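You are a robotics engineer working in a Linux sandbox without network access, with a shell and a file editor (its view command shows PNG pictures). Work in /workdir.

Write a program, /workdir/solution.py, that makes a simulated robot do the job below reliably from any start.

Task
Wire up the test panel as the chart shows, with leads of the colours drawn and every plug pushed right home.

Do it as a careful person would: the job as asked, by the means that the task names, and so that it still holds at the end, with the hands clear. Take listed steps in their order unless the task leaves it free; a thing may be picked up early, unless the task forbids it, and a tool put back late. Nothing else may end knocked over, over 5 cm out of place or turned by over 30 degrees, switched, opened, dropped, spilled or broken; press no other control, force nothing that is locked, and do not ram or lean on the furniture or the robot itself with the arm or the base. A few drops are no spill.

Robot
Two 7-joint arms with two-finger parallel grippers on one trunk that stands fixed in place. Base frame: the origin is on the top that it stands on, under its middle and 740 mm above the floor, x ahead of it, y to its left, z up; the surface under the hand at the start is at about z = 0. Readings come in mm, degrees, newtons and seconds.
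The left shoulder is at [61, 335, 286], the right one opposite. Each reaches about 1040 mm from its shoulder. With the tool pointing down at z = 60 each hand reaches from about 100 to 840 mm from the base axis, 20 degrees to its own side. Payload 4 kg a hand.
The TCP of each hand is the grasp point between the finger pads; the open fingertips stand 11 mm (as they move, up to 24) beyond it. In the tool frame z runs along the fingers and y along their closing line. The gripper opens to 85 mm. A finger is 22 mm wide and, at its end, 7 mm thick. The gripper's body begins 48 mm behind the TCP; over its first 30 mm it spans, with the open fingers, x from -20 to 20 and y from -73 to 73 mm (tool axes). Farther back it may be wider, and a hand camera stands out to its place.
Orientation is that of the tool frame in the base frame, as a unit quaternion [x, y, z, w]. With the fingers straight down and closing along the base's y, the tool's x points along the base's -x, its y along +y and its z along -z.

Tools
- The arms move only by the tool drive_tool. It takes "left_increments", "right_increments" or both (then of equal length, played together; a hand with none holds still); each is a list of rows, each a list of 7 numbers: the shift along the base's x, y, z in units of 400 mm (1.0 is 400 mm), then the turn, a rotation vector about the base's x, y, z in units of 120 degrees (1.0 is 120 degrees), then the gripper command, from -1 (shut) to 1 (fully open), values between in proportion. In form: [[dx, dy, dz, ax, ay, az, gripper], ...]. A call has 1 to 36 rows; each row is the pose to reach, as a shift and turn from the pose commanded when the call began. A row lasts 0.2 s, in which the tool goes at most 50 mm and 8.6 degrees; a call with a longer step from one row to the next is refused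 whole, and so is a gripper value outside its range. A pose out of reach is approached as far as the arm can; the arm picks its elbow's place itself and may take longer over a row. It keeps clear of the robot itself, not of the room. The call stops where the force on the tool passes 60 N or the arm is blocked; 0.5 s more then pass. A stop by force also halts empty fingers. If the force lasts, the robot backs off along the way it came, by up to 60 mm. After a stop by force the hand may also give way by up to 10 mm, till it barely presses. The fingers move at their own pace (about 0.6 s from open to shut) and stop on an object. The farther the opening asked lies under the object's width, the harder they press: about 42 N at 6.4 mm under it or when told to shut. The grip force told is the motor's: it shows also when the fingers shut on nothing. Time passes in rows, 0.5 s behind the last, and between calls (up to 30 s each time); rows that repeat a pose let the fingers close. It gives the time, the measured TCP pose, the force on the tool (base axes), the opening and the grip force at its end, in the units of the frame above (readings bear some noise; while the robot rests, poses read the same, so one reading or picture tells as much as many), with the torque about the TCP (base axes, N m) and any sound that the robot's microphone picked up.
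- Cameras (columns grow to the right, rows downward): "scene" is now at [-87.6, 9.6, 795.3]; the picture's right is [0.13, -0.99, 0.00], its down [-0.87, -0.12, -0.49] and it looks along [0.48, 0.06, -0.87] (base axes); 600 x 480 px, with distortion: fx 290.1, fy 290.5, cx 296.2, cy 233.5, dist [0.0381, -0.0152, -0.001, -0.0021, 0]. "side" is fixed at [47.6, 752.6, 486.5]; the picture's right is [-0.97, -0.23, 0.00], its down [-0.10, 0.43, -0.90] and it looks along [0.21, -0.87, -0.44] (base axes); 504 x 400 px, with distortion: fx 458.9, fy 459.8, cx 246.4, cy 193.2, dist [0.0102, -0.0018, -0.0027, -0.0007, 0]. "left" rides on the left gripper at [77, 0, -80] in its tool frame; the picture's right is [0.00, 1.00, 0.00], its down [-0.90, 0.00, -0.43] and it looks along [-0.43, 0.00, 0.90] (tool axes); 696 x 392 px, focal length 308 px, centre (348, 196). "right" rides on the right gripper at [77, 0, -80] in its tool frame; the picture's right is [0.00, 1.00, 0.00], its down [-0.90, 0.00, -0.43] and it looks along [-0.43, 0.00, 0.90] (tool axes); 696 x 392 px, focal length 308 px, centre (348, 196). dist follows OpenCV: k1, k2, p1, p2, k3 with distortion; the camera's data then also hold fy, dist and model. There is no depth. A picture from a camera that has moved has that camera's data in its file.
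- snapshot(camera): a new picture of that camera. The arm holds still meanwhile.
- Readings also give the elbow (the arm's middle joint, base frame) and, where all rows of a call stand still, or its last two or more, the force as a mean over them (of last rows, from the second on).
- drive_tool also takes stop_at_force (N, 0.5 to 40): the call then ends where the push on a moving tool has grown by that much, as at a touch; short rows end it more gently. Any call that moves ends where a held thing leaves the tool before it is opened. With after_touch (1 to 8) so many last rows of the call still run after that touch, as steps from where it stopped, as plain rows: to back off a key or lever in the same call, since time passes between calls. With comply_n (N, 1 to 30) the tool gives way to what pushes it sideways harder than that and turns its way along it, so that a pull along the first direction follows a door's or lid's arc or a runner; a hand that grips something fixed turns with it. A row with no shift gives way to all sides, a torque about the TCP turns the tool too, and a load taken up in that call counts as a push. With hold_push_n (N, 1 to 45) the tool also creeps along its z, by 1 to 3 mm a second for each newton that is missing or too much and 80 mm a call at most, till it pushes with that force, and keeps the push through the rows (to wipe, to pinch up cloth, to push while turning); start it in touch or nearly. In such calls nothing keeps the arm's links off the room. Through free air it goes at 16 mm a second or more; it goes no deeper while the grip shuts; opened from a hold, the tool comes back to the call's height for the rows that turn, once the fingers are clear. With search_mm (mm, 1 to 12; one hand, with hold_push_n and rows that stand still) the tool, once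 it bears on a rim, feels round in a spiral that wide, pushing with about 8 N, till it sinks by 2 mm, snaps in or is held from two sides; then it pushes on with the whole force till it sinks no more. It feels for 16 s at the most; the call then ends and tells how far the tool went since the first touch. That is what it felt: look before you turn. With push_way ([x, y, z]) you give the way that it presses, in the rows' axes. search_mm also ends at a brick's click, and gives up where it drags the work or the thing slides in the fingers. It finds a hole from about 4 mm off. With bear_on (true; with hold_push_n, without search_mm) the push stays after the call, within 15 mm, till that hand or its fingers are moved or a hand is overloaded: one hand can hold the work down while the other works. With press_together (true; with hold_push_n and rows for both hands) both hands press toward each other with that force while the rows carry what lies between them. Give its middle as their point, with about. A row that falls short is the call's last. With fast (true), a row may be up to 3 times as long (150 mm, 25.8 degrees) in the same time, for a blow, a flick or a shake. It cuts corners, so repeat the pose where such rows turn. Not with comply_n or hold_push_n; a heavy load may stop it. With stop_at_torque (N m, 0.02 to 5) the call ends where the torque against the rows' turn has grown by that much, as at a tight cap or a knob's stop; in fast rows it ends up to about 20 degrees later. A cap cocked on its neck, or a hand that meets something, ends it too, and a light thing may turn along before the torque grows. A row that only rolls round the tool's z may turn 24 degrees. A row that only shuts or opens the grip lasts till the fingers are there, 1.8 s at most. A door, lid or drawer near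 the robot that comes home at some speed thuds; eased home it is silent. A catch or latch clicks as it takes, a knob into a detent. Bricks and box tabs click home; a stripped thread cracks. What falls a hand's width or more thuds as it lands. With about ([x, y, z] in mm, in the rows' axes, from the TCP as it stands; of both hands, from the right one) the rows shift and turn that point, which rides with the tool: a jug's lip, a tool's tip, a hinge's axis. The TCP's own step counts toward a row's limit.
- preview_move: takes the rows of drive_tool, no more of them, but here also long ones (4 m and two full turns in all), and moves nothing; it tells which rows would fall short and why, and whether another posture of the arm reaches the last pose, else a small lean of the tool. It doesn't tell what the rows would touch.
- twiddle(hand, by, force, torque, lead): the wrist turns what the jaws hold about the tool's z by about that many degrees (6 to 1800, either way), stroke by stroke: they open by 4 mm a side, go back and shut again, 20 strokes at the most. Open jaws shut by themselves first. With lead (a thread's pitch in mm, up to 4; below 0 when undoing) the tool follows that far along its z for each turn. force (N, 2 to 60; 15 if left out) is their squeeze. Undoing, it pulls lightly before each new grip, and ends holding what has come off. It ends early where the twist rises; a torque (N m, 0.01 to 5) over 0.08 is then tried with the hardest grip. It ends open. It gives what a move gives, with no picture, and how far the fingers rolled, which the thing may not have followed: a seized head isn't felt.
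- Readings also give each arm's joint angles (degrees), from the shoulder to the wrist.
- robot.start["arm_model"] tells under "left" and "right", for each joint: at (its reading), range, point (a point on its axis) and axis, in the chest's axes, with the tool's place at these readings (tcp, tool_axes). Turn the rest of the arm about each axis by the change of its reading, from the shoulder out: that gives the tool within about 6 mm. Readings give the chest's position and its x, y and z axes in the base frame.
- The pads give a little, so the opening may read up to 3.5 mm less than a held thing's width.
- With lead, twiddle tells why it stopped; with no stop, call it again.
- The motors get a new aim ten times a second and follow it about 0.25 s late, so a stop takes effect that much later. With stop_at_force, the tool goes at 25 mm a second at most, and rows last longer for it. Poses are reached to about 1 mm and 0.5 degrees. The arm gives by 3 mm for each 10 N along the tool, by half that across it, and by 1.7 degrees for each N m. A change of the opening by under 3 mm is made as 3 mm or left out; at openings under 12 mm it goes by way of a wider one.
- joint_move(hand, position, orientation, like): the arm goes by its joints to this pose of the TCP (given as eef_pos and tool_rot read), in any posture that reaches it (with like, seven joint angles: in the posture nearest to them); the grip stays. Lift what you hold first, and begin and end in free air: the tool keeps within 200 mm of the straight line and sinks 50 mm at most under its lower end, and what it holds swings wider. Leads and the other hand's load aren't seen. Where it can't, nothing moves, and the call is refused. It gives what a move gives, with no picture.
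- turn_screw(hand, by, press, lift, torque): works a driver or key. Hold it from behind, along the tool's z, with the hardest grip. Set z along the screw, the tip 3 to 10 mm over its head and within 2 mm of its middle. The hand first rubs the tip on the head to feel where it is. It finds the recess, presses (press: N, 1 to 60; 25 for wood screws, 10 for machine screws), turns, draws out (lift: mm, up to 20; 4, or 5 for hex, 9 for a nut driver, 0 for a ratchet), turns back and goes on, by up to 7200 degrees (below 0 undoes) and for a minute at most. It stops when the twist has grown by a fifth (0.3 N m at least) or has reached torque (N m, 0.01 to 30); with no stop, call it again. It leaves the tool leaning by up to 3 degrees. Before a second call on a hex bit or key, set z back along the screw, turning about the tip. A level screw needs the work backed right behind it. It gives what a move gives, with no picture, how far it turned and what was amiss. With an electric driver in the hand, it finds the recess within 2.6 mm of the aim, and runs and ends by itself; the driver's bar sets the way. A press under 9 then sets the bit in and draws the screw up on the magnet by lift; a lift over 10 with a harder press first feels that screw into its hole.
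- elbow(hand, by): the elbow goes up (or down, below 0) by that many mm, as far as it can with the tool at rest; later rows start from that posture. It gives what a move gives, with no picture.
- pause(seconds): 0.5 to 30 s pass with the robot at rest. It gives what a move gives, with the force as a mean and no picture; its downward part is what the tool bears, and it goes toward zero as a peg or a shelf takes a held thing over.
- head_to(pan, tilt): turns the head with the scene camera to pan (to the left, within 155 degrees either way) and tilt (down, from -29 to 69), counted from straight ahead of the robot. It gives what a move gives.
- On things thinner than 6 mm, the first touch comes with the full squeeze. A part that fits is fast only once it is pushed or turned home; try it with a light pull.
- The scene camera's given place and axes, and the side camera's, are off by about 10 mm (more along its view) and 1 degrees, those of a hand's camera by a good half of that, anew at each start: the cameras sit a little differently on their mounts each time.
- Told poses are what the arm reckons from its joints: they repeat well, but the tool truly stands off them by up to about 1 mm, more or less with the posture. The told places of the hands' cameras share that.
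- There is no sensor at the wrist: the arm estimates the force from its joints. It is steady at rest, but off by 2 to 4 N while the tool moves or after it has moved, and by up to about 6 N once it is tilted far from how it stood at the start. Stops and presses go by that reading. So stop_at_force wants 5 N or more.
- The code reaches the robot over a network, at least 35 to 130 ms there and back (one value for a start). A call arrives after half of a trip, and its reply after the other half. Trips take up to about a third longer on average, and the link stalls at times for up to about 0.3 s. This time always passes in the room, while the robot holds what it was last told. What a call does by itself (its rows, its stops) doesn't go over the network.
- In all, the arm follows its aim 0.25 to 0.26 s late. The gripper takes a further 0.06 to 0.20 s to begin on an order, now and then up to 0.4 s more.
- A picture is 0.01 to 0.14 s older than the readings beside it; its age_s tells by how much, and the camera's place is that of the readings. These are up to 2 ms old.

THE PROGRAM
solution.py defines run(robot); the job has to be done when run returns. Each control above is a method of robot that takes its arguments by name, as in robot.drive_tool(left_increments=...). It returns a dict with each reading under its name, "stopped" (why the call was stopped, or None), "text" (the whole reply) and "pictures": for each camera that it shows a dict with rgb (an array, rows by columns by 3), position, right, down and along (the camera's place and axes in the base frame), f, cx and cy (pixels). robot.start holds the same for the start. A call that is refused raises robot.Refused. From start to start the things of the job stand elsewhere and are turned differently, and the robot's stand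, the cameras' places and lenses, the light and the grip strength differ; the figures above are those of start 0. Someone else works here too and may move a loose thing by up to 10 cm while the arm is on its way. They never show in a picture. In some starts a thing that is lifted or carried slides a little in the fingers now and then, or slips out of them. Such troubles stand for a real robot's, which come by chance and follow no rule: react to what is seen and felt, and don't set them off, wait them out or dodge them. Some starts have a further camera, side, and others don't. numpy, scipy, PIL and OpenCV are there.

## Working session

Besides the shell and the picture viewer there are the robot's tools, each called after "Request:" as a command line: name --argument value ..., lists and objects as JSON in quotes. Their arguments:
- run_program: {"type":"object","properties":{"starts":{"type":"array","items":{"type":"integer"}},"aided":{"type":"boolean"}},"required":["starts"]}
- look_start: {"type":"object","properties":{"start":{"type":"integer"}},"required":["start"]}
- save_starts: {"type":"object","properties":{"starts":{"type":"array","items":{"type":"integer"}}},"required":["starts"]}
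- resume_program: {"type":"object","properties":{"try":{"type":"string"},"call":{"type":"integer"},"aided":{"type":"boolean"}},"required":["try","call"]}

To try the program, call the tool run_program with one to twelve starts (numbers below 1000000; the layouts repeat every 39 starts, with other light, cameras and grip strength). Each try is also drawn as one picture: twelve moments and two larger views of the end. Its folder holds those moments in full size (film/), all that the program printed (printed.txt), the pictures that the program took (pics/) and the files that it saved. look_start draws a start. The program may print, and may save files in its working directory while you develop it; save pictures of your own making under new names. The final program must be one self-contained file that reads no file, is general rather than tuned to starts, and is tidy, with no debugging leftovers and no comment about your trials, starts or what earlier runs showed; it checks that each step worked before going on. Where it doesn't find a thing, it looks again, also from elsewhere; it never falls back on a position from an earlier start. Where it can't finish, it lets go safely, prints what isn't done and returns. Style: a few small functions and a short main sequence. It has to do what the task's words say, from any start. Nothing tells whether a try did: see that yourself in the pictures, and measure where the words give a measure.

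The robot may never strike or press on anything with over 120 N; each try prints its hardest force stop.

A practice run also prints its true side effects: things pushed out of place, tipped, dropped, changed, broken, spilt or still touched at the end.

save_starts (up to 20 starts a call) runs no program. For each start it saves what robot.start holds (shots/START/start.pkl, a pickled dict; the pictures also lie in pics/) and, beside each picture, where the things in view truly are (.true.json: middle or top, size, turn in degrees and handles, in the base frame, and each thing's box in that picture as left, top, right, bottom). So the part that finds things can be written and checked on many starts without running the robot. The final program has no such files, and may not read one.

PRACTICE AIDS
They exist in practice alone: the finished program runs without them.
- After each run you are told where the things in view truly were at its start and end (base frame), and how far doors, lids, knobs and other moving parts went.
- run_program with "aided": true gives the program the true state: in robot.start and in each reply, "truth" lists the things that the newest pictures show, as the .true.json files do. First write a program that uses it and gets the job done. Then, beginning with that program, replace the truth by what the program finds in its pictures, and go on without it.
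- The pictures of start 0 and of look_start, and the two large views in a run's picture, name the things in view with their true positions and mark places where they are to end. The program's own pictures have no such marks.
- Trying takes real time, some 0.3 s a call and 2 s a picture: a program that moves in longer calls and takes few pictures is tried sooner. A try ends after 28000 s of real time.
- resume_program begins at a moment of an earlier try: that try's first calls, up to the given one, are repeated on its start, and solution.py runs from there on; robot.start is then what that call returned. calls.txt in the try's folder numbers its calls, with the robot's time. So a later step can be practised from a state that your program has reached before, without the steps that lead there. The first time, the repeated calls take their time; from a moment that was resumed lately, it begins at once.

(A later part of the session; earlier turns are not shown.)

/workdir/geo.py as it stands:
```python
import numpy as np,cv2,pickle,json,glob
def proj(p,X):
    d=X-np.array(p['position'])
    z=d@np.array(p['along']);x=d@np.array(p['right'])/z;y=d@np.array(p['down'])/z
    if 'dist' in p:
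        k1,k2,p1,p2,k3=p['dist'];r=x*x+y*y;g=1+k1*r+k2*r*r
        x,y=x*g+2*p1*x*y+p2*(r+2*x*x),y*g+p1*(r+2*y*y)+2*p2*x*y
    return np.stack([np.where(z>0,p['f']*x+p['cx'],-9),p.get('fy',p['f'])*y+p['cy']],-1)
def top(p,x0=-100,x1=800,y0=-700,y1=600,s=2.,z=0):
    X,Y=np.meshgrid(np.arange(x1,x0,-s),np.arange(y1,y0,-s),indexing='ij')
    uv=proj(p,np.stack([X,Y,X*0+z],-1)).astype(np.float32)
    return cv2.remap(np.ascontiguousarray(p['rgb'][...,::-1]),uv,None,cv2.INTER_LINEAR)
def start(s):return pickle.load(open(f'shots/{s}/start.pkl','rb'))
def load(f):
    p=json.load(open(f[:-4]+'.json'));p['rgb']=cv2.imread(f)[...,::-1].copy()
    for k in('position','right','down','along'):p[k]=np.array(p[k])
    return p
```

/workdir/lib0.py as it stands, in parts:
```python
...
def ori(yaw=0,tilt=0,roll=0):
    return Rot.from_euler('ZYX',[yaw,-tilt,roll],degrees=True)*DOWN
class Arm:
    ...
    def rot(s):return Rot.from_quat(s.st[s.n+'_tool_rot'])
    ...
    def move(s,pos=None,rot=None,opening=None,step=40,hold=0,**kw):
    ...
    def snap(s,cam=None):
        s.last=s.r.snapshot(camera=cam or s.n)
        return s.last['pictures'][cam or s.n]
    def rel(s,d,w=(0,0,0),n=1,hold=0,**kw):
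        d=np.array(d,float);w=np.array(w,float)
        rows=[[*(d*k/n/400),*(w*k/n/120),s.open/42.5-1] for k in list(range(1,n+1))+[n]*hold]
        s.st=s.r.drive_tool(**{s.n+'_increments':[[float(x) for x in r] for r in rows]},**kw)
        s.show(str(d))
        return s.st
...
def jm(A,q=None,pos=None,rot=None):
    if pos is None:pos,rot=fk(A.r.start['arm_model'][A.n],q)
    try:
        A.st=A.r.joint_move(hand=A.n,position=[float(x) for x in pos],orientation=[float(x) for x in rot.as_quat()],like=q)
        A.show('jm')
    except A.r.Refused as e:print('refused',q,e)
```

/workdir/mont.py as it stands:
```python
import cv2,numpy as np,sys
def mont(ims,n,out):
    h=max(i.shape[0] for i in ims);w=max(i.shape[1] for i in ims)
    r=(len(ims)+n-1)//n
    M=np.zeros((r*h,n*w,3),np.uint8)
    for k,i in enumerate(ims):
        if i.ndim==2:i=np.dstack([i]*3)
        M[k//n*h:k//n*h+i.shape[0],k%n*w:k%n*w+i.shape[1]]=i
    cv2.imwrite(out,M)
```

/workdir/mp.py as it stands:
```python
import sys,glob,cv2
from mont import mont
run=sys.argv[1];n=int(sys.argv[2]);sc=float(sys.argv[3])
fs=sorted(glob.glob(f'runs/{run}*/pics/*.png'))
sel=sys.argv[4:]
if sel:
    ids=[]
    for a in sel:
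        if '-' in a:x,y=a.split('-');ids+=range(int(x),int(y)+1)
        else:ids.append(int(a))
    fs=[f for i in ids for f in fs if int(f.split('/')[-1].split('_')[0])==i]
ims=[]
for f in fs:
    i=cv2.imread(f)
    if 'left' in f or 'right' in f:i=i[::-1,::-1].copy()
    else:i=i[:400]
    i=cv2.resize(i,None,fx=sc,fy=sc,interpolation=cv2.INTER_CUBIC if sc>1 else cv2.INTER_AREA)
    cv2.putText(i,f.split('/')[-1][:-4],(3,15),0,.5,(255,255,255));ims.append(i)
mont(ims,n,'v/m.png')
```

```bash
cd /workdir && head -n 31 runs/006*/printed.txt | sed 's/F \[[^]]*\]//; s/w 2[0-9.]* [0-9.]*//' | cut -c1-330;  python3 mp.py 006 4 .7 1-300
```

```text
jm t 6.4 [165.9, -155.9, 1301.2] [-72.73 -15.66 164.6 ]  q [ 42   5 -32   7  12  11 137] el [  88 -313  705] w 85.3 0.0 []
 t 8.0 [299.7, 100.1, 330.2] [0.23 0.23 0.  ]  q [ 14   5 -32  98   3  78 133] el [ 95 328 705]  []
[400, 350, 100] 0  t 10.4 [400.3, 349.6, 99.2] [-0.11 -0.23 -0.23]  q [-22  26 -25 123  18  35 165] el [226 405 665]  []
[330, 350, 100] -35  t 12.1 [329.8, 349.8, 100.5] [-35.17  -0.18   0.18]  q [-47  28 -55 134  41  36 175] el [186 475 661]  []
[330, 350, 100] 35  t 14.5 [330.2, 349.9, 100.1] [ 3.491e+01 -3.000e-02  1.100e-01]  q [-38  23 -42 134  30  32 117] el [184 434 674]  []
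[400, 0, 100] -60  t 18.0 [389.7, 52.6, 101.5] [-58.66   9.67   3.39]  q [ 11  51 -58  96  47  71 155] el [380 275 554]  ['stopped in row 12 (left hand): the arm was blocked (hand on something outside); the commanded pose is now the measured one']
[400, 0, 100] -90  t 19.9 [397.8, 60.9, 100.6] [-89.28  11.12  -0.17]  q [  6  61 -74  97  61  84 175] el [426 302 493]  ['stopped in row 5 (left hand): the arm was blocked (hand on something outside); the commanded pose is now the measured one']
[300, -320, 100] 0  t 21.4 [391.1, 52.1, 104.3] [-66.34  19.54   6.99]  q [ 15  62 -68  89  57  92 155] el [418 242 490]  ['stopped in row 4 (left hand): the arm was blocked (hand on something outside); the commanded pose is now the measured one']
[300, -320, 100] -60  t 24.8 [298.3, -322.3, 99.8] [-60.26   0.53   0.22]  q [ 59  75 -64  30  60  91 155] el [278 -11 401]  []
[300, -320, 100] 90  t 29.9 [299.1, -319.6, 98.4] [ 9.0e+01  8.0e-02 -2.4e-01]  q [ 59  71 -50  34  46  86   6] el [270  -6 426]  []
[150, -150, 100] 170  t 32.8 [150.4, -149.3, 100.2] [1.699e+02 3.000e-02 3.400e-01]  q [ 58  42 -34  94  28  52 -93] el [213  95 600]  []
[130, 0, 100] 170  t 34.2 [129.7, -0.4, 100.3] [ 1.699e+02  2.300e-01 -2.000e-02]  q [ 51  28 -37 123  28  37 -97] el [190 183 658]  []
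[170, 0, 100] 0  t 39.2 [169.8, -0.1, 99.4] [ 0.23 -0.23 -0.  ]  q [ 24  53 -78 120  61  64  46] el [366 202 545]  []
[200, 100, 100] 0  t 40.5 [200.4, 100.2, 100.2] [ 0.23 -0.34 -0.34]  q [  5  50 -85 134  62  60  50] el [377 312 563]  []
[300, 0, 380] 0  t 42.7 [299.3, 0.3, 379.7] [-0.34  0.34 -0.  ]  q [  8  41 -97  77  42 104  86] el [331 303 607]  []
 t 45.1 [279.6, 99.8, 100.7] [-0.11  0.34  0.11]  q [ -4  57 -85 125  64  68  66] el [406 365 523]  []
jm t 56.7 [279.8, 100.3, 99.9] [-0.11 -0.23 -0.23]  q [  17   27  -38  126 -151  -35  -77] el [240 282 663]  []
[400, 350, 100] 0  t 59.8 [400.0, 349.4, 100.1] [0.23 0.34 0.12]  q [ -33   30  -41  122 -149  -39  -29] el [229 449 652]  []
[330, 350, 100] -35  t 61.6 [329.9, 349.5, 100.2] [-35.39  -0.29   0.21]  q [ -45   27  -53  134 -142  -35   -2] el [184 465 664]  []
[330, 350, 100] 35  t 64.0 [330.3, 349.9, 99.7] [35.28  0.18  0.18]  q [ -30   21  -33  134 -158  -30  -56] el [184 410 680]  []
[400, 0, 100] -60  t 67.5 [390.3, 53.1, 101.9] [-58.55   9.29   2.96]  q [  14   48  -51   97 -138  -67  -21] el [360 265 574]  ['stopped in row 12 (left hand): the arm was blocked (hand on something outside); the commanded pose is now the measured one']
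[400, 0, 100] -90  t 69.4 [393.6, 60.3, 103.1] [-87.81  10.73  -0.93]  q [  10   51  -58   97 -131  -72    3] el [380 280 555]  ['stopped in row 5 (left hand): the arm was blocked (hand on something outside); the commanded pose is now the measured one']
[300, -320, 100] 0  t 70.9 [377.4, 40.1, 106.2] [-63.75  19.21   5.61]  q [  22   53  -52   88 -136  -82  -19] el [373 214 543]  ['stopped in row 5 (left hand): the arm was blocked; the commanded pose is now the measured one']
[300, -320, 100] 90  t 76.3 [302.5, -316.1, 100.6] [ 8.984e+01  4.100e-01 -8.000e-02]  q [  63   66  -24   36 -158  -80 -167] el [239 -10 458]  []
[300, -320, 100] -60  t 81.5 [298.8, -320.2, 99.1] [-59.75   0.31   0.08]  q [  60   71  -45   32 -138  -86  -23] el [262 -10 429]  []
[150, -150, 100] -170  t 84.9 [150.6, -149.8, 100.0] [-1.7013e+02 -1.3000e-01  2.2000e-01]  q [  44   58  -68   94 -123  -69   46] el [321  93 516]  []
[130, 0, 100] -170  t 86.5 [130.0, -0.1, 99.4] [-1.699e+02 -1.100e-01 -1.000e-02]  q [  31   47  -72  122 -124  -57   34] el [325 181 577]  []
[170, 0, 100] 0  t 91.6 [169.5, 0.1, 100.6] [-0.    0.23 -0.11]  q [  50   27  -29  121 -158  -36  -94] el [188 189 661]  []
[200, 100, 100] 0  t 93.0 [200.3, 100.2, 99.9] [-0.23  0.23 -0.23]  q [  33   20  -32  135 -159  -30  -81] el [184 258 682]  []
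[300, 0, 380] 0  t 95.2 [299.9, -0.2, 379.9] [ 0.23 -0.34  0.11]  q [  27   16  -38   78 -170  -89  -64] el [166 285 691]  []
[300, 250, 380] 0  t 98.5 [299.5, 250.2, 379.9] [ 0.11 -0.11 -0.23]  q [ -72   23 -120  100 -160  -92  -48] el [ 94 489 674]  []
```

View /workdir/v/m.png

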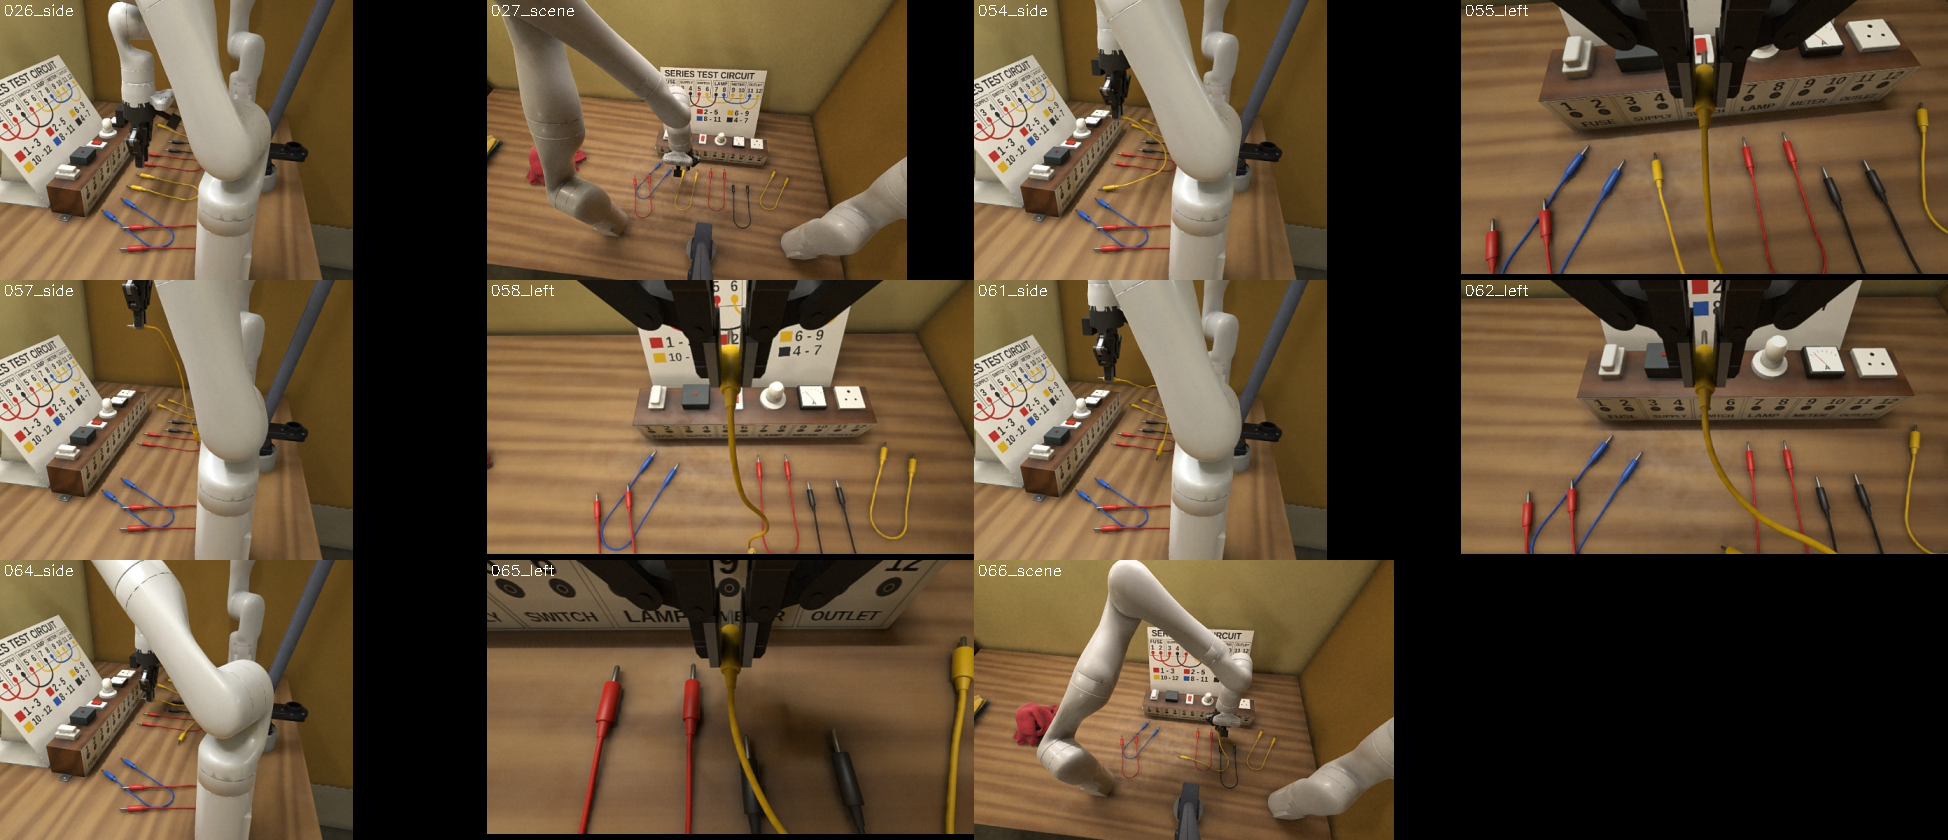

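```bash
cd /workdir && cat > crop.py <<'E'
import sys,glob,cv2,numpy as np
from mont import mont
ims=[]
for a in sys.argv[1:]:
    r,n=a.split(':');f=glob.glob(f'runs/{r}*/pics/{int(n):03d}_left.png')[0]
    i=cv2.imread(f)[::-1,::-1][30:190,308:388]
    i=(255*(i/255.)**.6).astype(np.uint8)
    i=cv2.resize(i,None,fx=4,fy=4,interpolation=cv2.INTER_CUBIC);cv2.putText(i,a,(3,15),0,.5,(255,255,255));ims.append(i)
mont(ims,6,'v/m.png')
E
python3 crop.py 004:32 005:54 005:77 006:55 006:58 006:65
```

```text
(no output)
```

View /workdir/v/m.png

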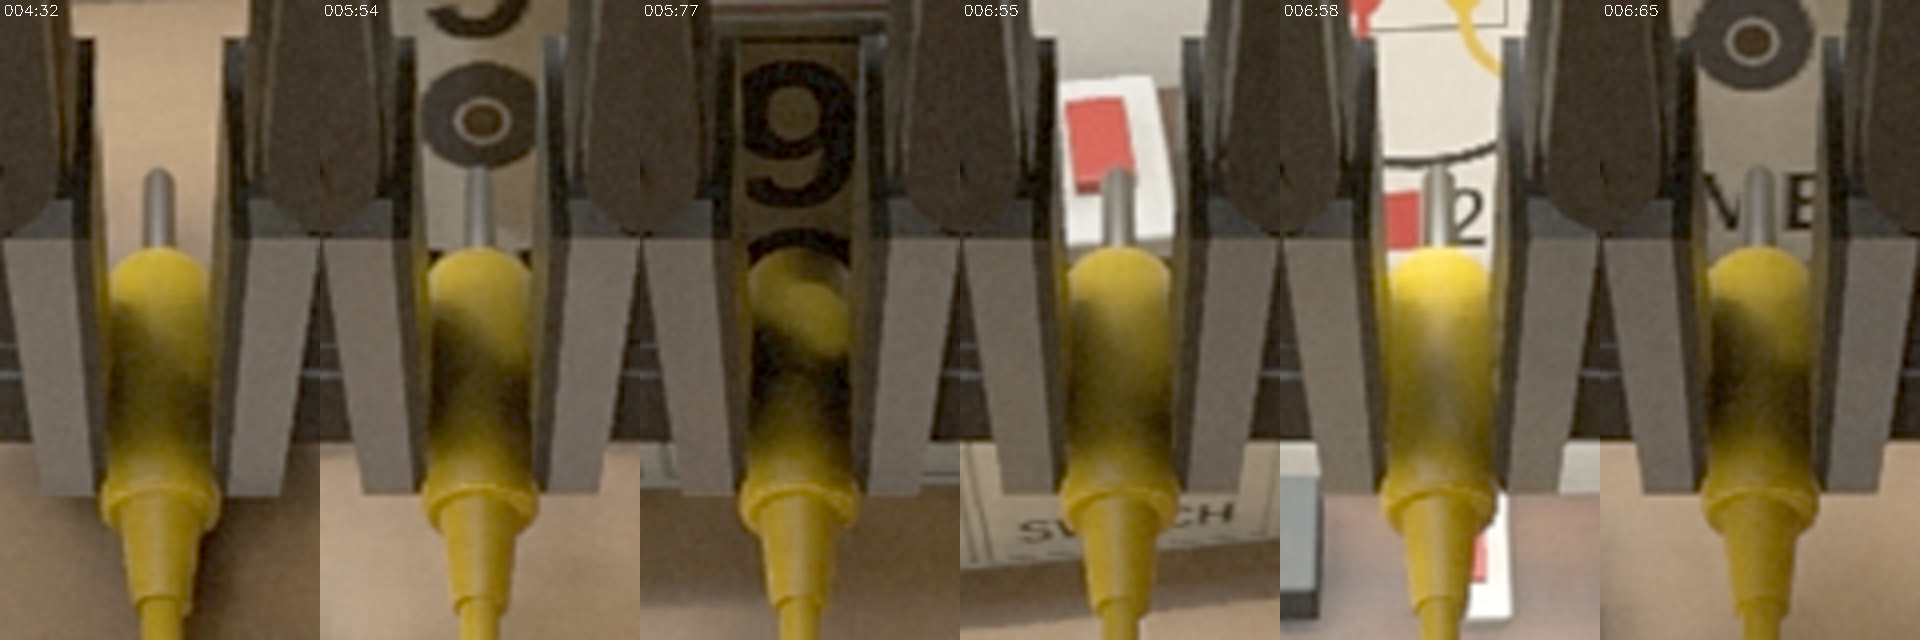

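```bash
cd /workdir; cat lib0.py - > solution.py <<'E'
def run(robot):
    L=Arm(robot,'left');L.open=0;L.st=robot.pause(seconds=.5)
    show=L.show;L.show=lambda *a:None
    tip=np.array([-32.5,0,21.4])
    for dy,dz,pitch in [(0,0,0),(1,0,0),(-1,0,0),(2,0,0),(-2,0,0),(0,1,0),(0,-1,0),(0,2,0),(0,-2,0),(3,0,0),(0,3,0),(0,-3,0),(0,0,6),(0,0,-6),(0,0,12)]:
        R=ori(0,pitch)
        goal=np.array([375.4-4,-95.8+dy,42+dz])-R.apply(tip)
        L.move(goal-[4,0,0],R,hold=1)
        L.rel((goal-L.pos)*[1,.5,.5],hold=1)
        a=L.pos+L.rot.apply(tip)-[375.4,-95.8,42]
        st=L.rel([14,0,0],n=12,stop_at_force=9)
        b=L.pos+L.rot.apply(tip)-[375.4,-95.8,42]
        print(dy,dz,pitch,np.round(a,1),np.round(b,1),st['left_ft_force'],bool(st['stopped']),st.get('heard'),end=' ')
        st=L.rel([-20,0,0],n=3);print(st['left_ft_force'])
    L.snap()
    goal=np.array([375.4-2,-95.8+2.5,42+2.5])-ori().apply(tip)
    L.move(goal,ori());L.show=show
    st=L.rel([0,0,0],hold=2,hold_push_n=25,search_mm=5,push_way=[1,0,0]);print(st['text'][-500:])
    L.snap()
E
```

```text
(no output)
```

Request:
resume_program --try "004_start0" --call 32

```text
start 0: the program ran to its end; ended at 131 s after 65 calls; force stops 0; side effects: tp yellow2 b is still touched; picture: runs/007_start0/film.png
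truly, at the start (base frame, mm): red patch lead middle [149.0, 247.0, 4.0]; red banana plug middle [235.0, 303.0, 6.0], turned -73.0 degrees; red banana plug middle [252.0, 246.0, 6.0], turned -75.0 degrees; red patch lead middle [209.0, -42.0, 3.0]; red banana plug middle [307.0, -11.0, 6.0], turned -89.0 degrees; red banana plug middle [308.0, -69.0, 6.0], turned -89.0 degrees; yellow patch lead middle [235.0, -260.0, 3.0]; yellow banana plug middle [337.0, -278.0, 6.0], turned -116.0 degrees; yellow banana plug middle [311.0, -330.0, 6.0], turned -116.0 degrees; yellow patch lead middle [197.0, 87.0, 3.0]; yellow banana plug middle [298.0, 106.0, 6.0], turned -96.0 degrees; yellow banana plug middle [292.0, 49.0, 6.0], turned -96.0 degrees; blue patch lead middle [223.0, 242.0, 3.0]; blue banana plug middle [323.0, 220.0, 6.0], turned -120.0 degrees; blue banana plug middle [295.0, 169.0, 6.0], turned -119.0 degrees; black patch lead middle [155.0, -143.0, 3.0]
truly, at the end (base frame, mm): red patch lead middle [149.0, 247.0, 4.0]; red banana plug middle [235.0, 303.0, 6.0], turned -73.0 degrees; red banana plug middle [252.0, 246.0, 6.0], turned -75.0 degrees; red patch lead middle [209.0, -42.0, 3.0]; red banana plug middle [307.0, -11.0, 6.0], turned -89.0 degrees; red banana plug middle [308.0, -69.0, 6.0], turned -89.0 degrees; yellow patch lead middle [235.0, -260.0, 3.0]; yellow banana plug middle [337.0, -278.0, 6.0], turned -116.0 degrees; yellow banana plug middle [311.0, -330.0, 6.0], turned -116.0 degrees; yellow patch lead middle [251.0, -29.0, 17.0]; yellow banana plug middle [297.0, 102.0, 6.0], turned -33.0 degrees; yellow banana plug middle [359.0, -96.0, 43.0], turned -91.0 degrees; blue patch lead middle [223.0, 242.0, 3.0]; blue banana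 plug middle [323.0, 220.0, 6.0], turned -120.0 degrees; blue banana plug middle [295.0, 169.0, 6.0], turned -119.0 degrees; black patch lead middle [155.0, -143.0, 3.0]
0 0 0 [-3.8 -0.5 -0.3] [ 7.6 -0.  -0.4] [-4.5, 0.3, 0.6] False None [1.7, -1.3, -0.5]
1 0 0 [-4.8  1.2  0.1] [ 7.1  0.  -0.2] [-4.4, -1.9, 0.1] False None [0.1, 0.1, -1.6]
-1 0 0 [-3.2 -1.4  0.2] [ 7.5 -0.1 -0.2] [-3.6, 2.8, 0.4] False None [1.5, -0.8, -0.3]
2 0 0 [-4.2  1.4 -0.3] [ 6.7  0.  -0.2] [-4.5, -2.5, -0.2] False None [2.5, -1.7, -0.7]
-2 0 0 [-4.8 -2.  -0.7] [ 7.5 -0.2 -0.2] [-3.3, 2.3, 0.6] False None [0.8, -1.2, -1.2]
0 1 0 [-4.6 -0.   0.5] [ 7.  -0.1 -0.2] [-4.1, -0.6, -1.9] False None [0.7, -0.6, -0.2]
0 -1 0 [-3.5 -0.2 -2. ] [ 1.3 -0.2 -1. ] [-0.3, -1.1, -0.5] True None [2.8, 0.1, -1.9]
0 2 0 [-3.5 -0.   2.1] [ 7.2 -0.  -0.2] [-3.7, -0.2, -2.7] False None [0.9, 1.2, 0.2]
0 -2 0 [-3.5  0.4 -2.4] [ 1.   0.2 -1.4] [-0.2, -0.3, -0.9] True None [0.6, -1.2, -2.4]
3 0 0 [-4.3  3.7 -0.2] [ 0.9  1.2 -0.2] [-0.3, -2.8, -1.7] True None [1.2, -0.2, 0.1]
0 3 0 [-4.9  0.1  2.6] [-0.2 -1.   3.4] [-1.2, 0.1, -1.1] True None [2.2, -2.0, -2.6]
0 -3 0 [-3.7  0.1 -3.3] [-0.2 -0.5 -2.8] [-0.7, 0.2, -0.7] True None [1.7, -0.4, -1.1]
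0 0 6 [-4.1  0.3 -0.1] [ 4.1 -0.1 -0.1] [-0.8, -0.1, 0.1] True None [2.2, -0.7, -0.9]
0 0 -6 [-3.7 -0.6  0. ] [ 4.5 -0.1 -0.6] [-7.2, 0.8, -0.5] False None [2.0, -0.2, -0.9]
0 0 12 [-3.7  0.1 -0.1] [ 2.7 -0.2  0.2] [-0.7, -1.4, -0.1] True None [0.9, -1.2, -0.7]
[0. 0. 0.] t 131.1 [355.5, -95.8, 64.2] [-0.67  3.1   0.55] F [-2.6, -1.0, -0.4] q [ 34  51 -35  86  30  55 103] el [331 154 555] w 11.6 41.7 ['the left tool went since the first touch: [12.6, -1.6, -2.5]', 'stopped in row 3 (left hand): it sank and bears again, or is held from two sides; the commanded pose is now the measured one']
right_grip_force: 0.1
right_joint angles: [-23.7, 19.8, -72.1, 54.8, 21.2, 117.1, 142.9]
right_elbow: [181.0, -393.8, 683.9]
left joints allow a turn about the tool's z of: [90.0, -340.0]
the left tool went since the first touch: [12.6, -1.6, -2.5]
chest position: [0.1, -0.1, 285.8]
chest axes: [[1.0, 0.0, 0.0], [0.0, 1.0, 0.0], [0.0, 0.0, 1.0]]
head pan, tilt: [7.6, 60.8]
stopped in row 3 (left hand): it sank and bears again, or is held from two sides; the commanded pose is now the measured one
```

```bash
cd /workdir; python3 -c "
from geo import *
np.set_printoptions(precision=4,suppress=True)
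for s in range(0,39,6):
  d=start(s);p=d['pictures']['left'];m=d['arm_model']['left'];A=np.array(m['tool_axes'])@np.array(d['chest axes'])
  print(A@(p['position']-d['left_eef_pos']),A@p['along'],A@p['right'])
"; cat lib0.py - > solution.py <<'E'
def run(robot):
    L=Arm(robot,'left');R=Arm(robot,'right')
    jm(R,[45,4,-20,8,0,10,140])
    L.move([300,60,400],ori())
    jm(L,[0,25,-70,80,-160,-90,-70],[280,60,380],ori())
    L.move([390,0,350],ori(0,55));L.snap()
    L.move([260,0,230],ori(0,25));L.snap()
    L.move([260,-190,250],ori(),opening=0);L.snap()
    L.move([220,0,250],ori());L.snap()
    L.move([280,190,250],ori());L.snap()
E
```

```text
[ 77.084    0.0603 -79.9154] [-0.4307 -0.0021  0.9025] [-0.001   1.      0.0018]
[ 76.7044   0.2166 -79.7922] [-0.4296  0.0007  0.903 ] [ 0.0002  1.     -0.0007]
[ 76.9359   0.2856 -79.9615] [-0.431  -0.0018  0.9024] [-0.0006  1.      0.0017]
[ 76.564    0.2554 -80.0387] [-0.4291 -0.0005  0.9033] [0.0004 1.     0.0008]
[ 76.6802   0.0575 -79.9152] [-0.4313  0.0008  0.9021] [0.0025 1.     0.0003]
[ 76.6919   0.1533 -80.1077] [-0.4309  0.      0.9024] [-0.0002  1.     -0.    ]
[ 76.6157   0.443  -80.0845] [-0.43   -0.0003  0.9029] [-0.0013  1.     -0.0002]
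```

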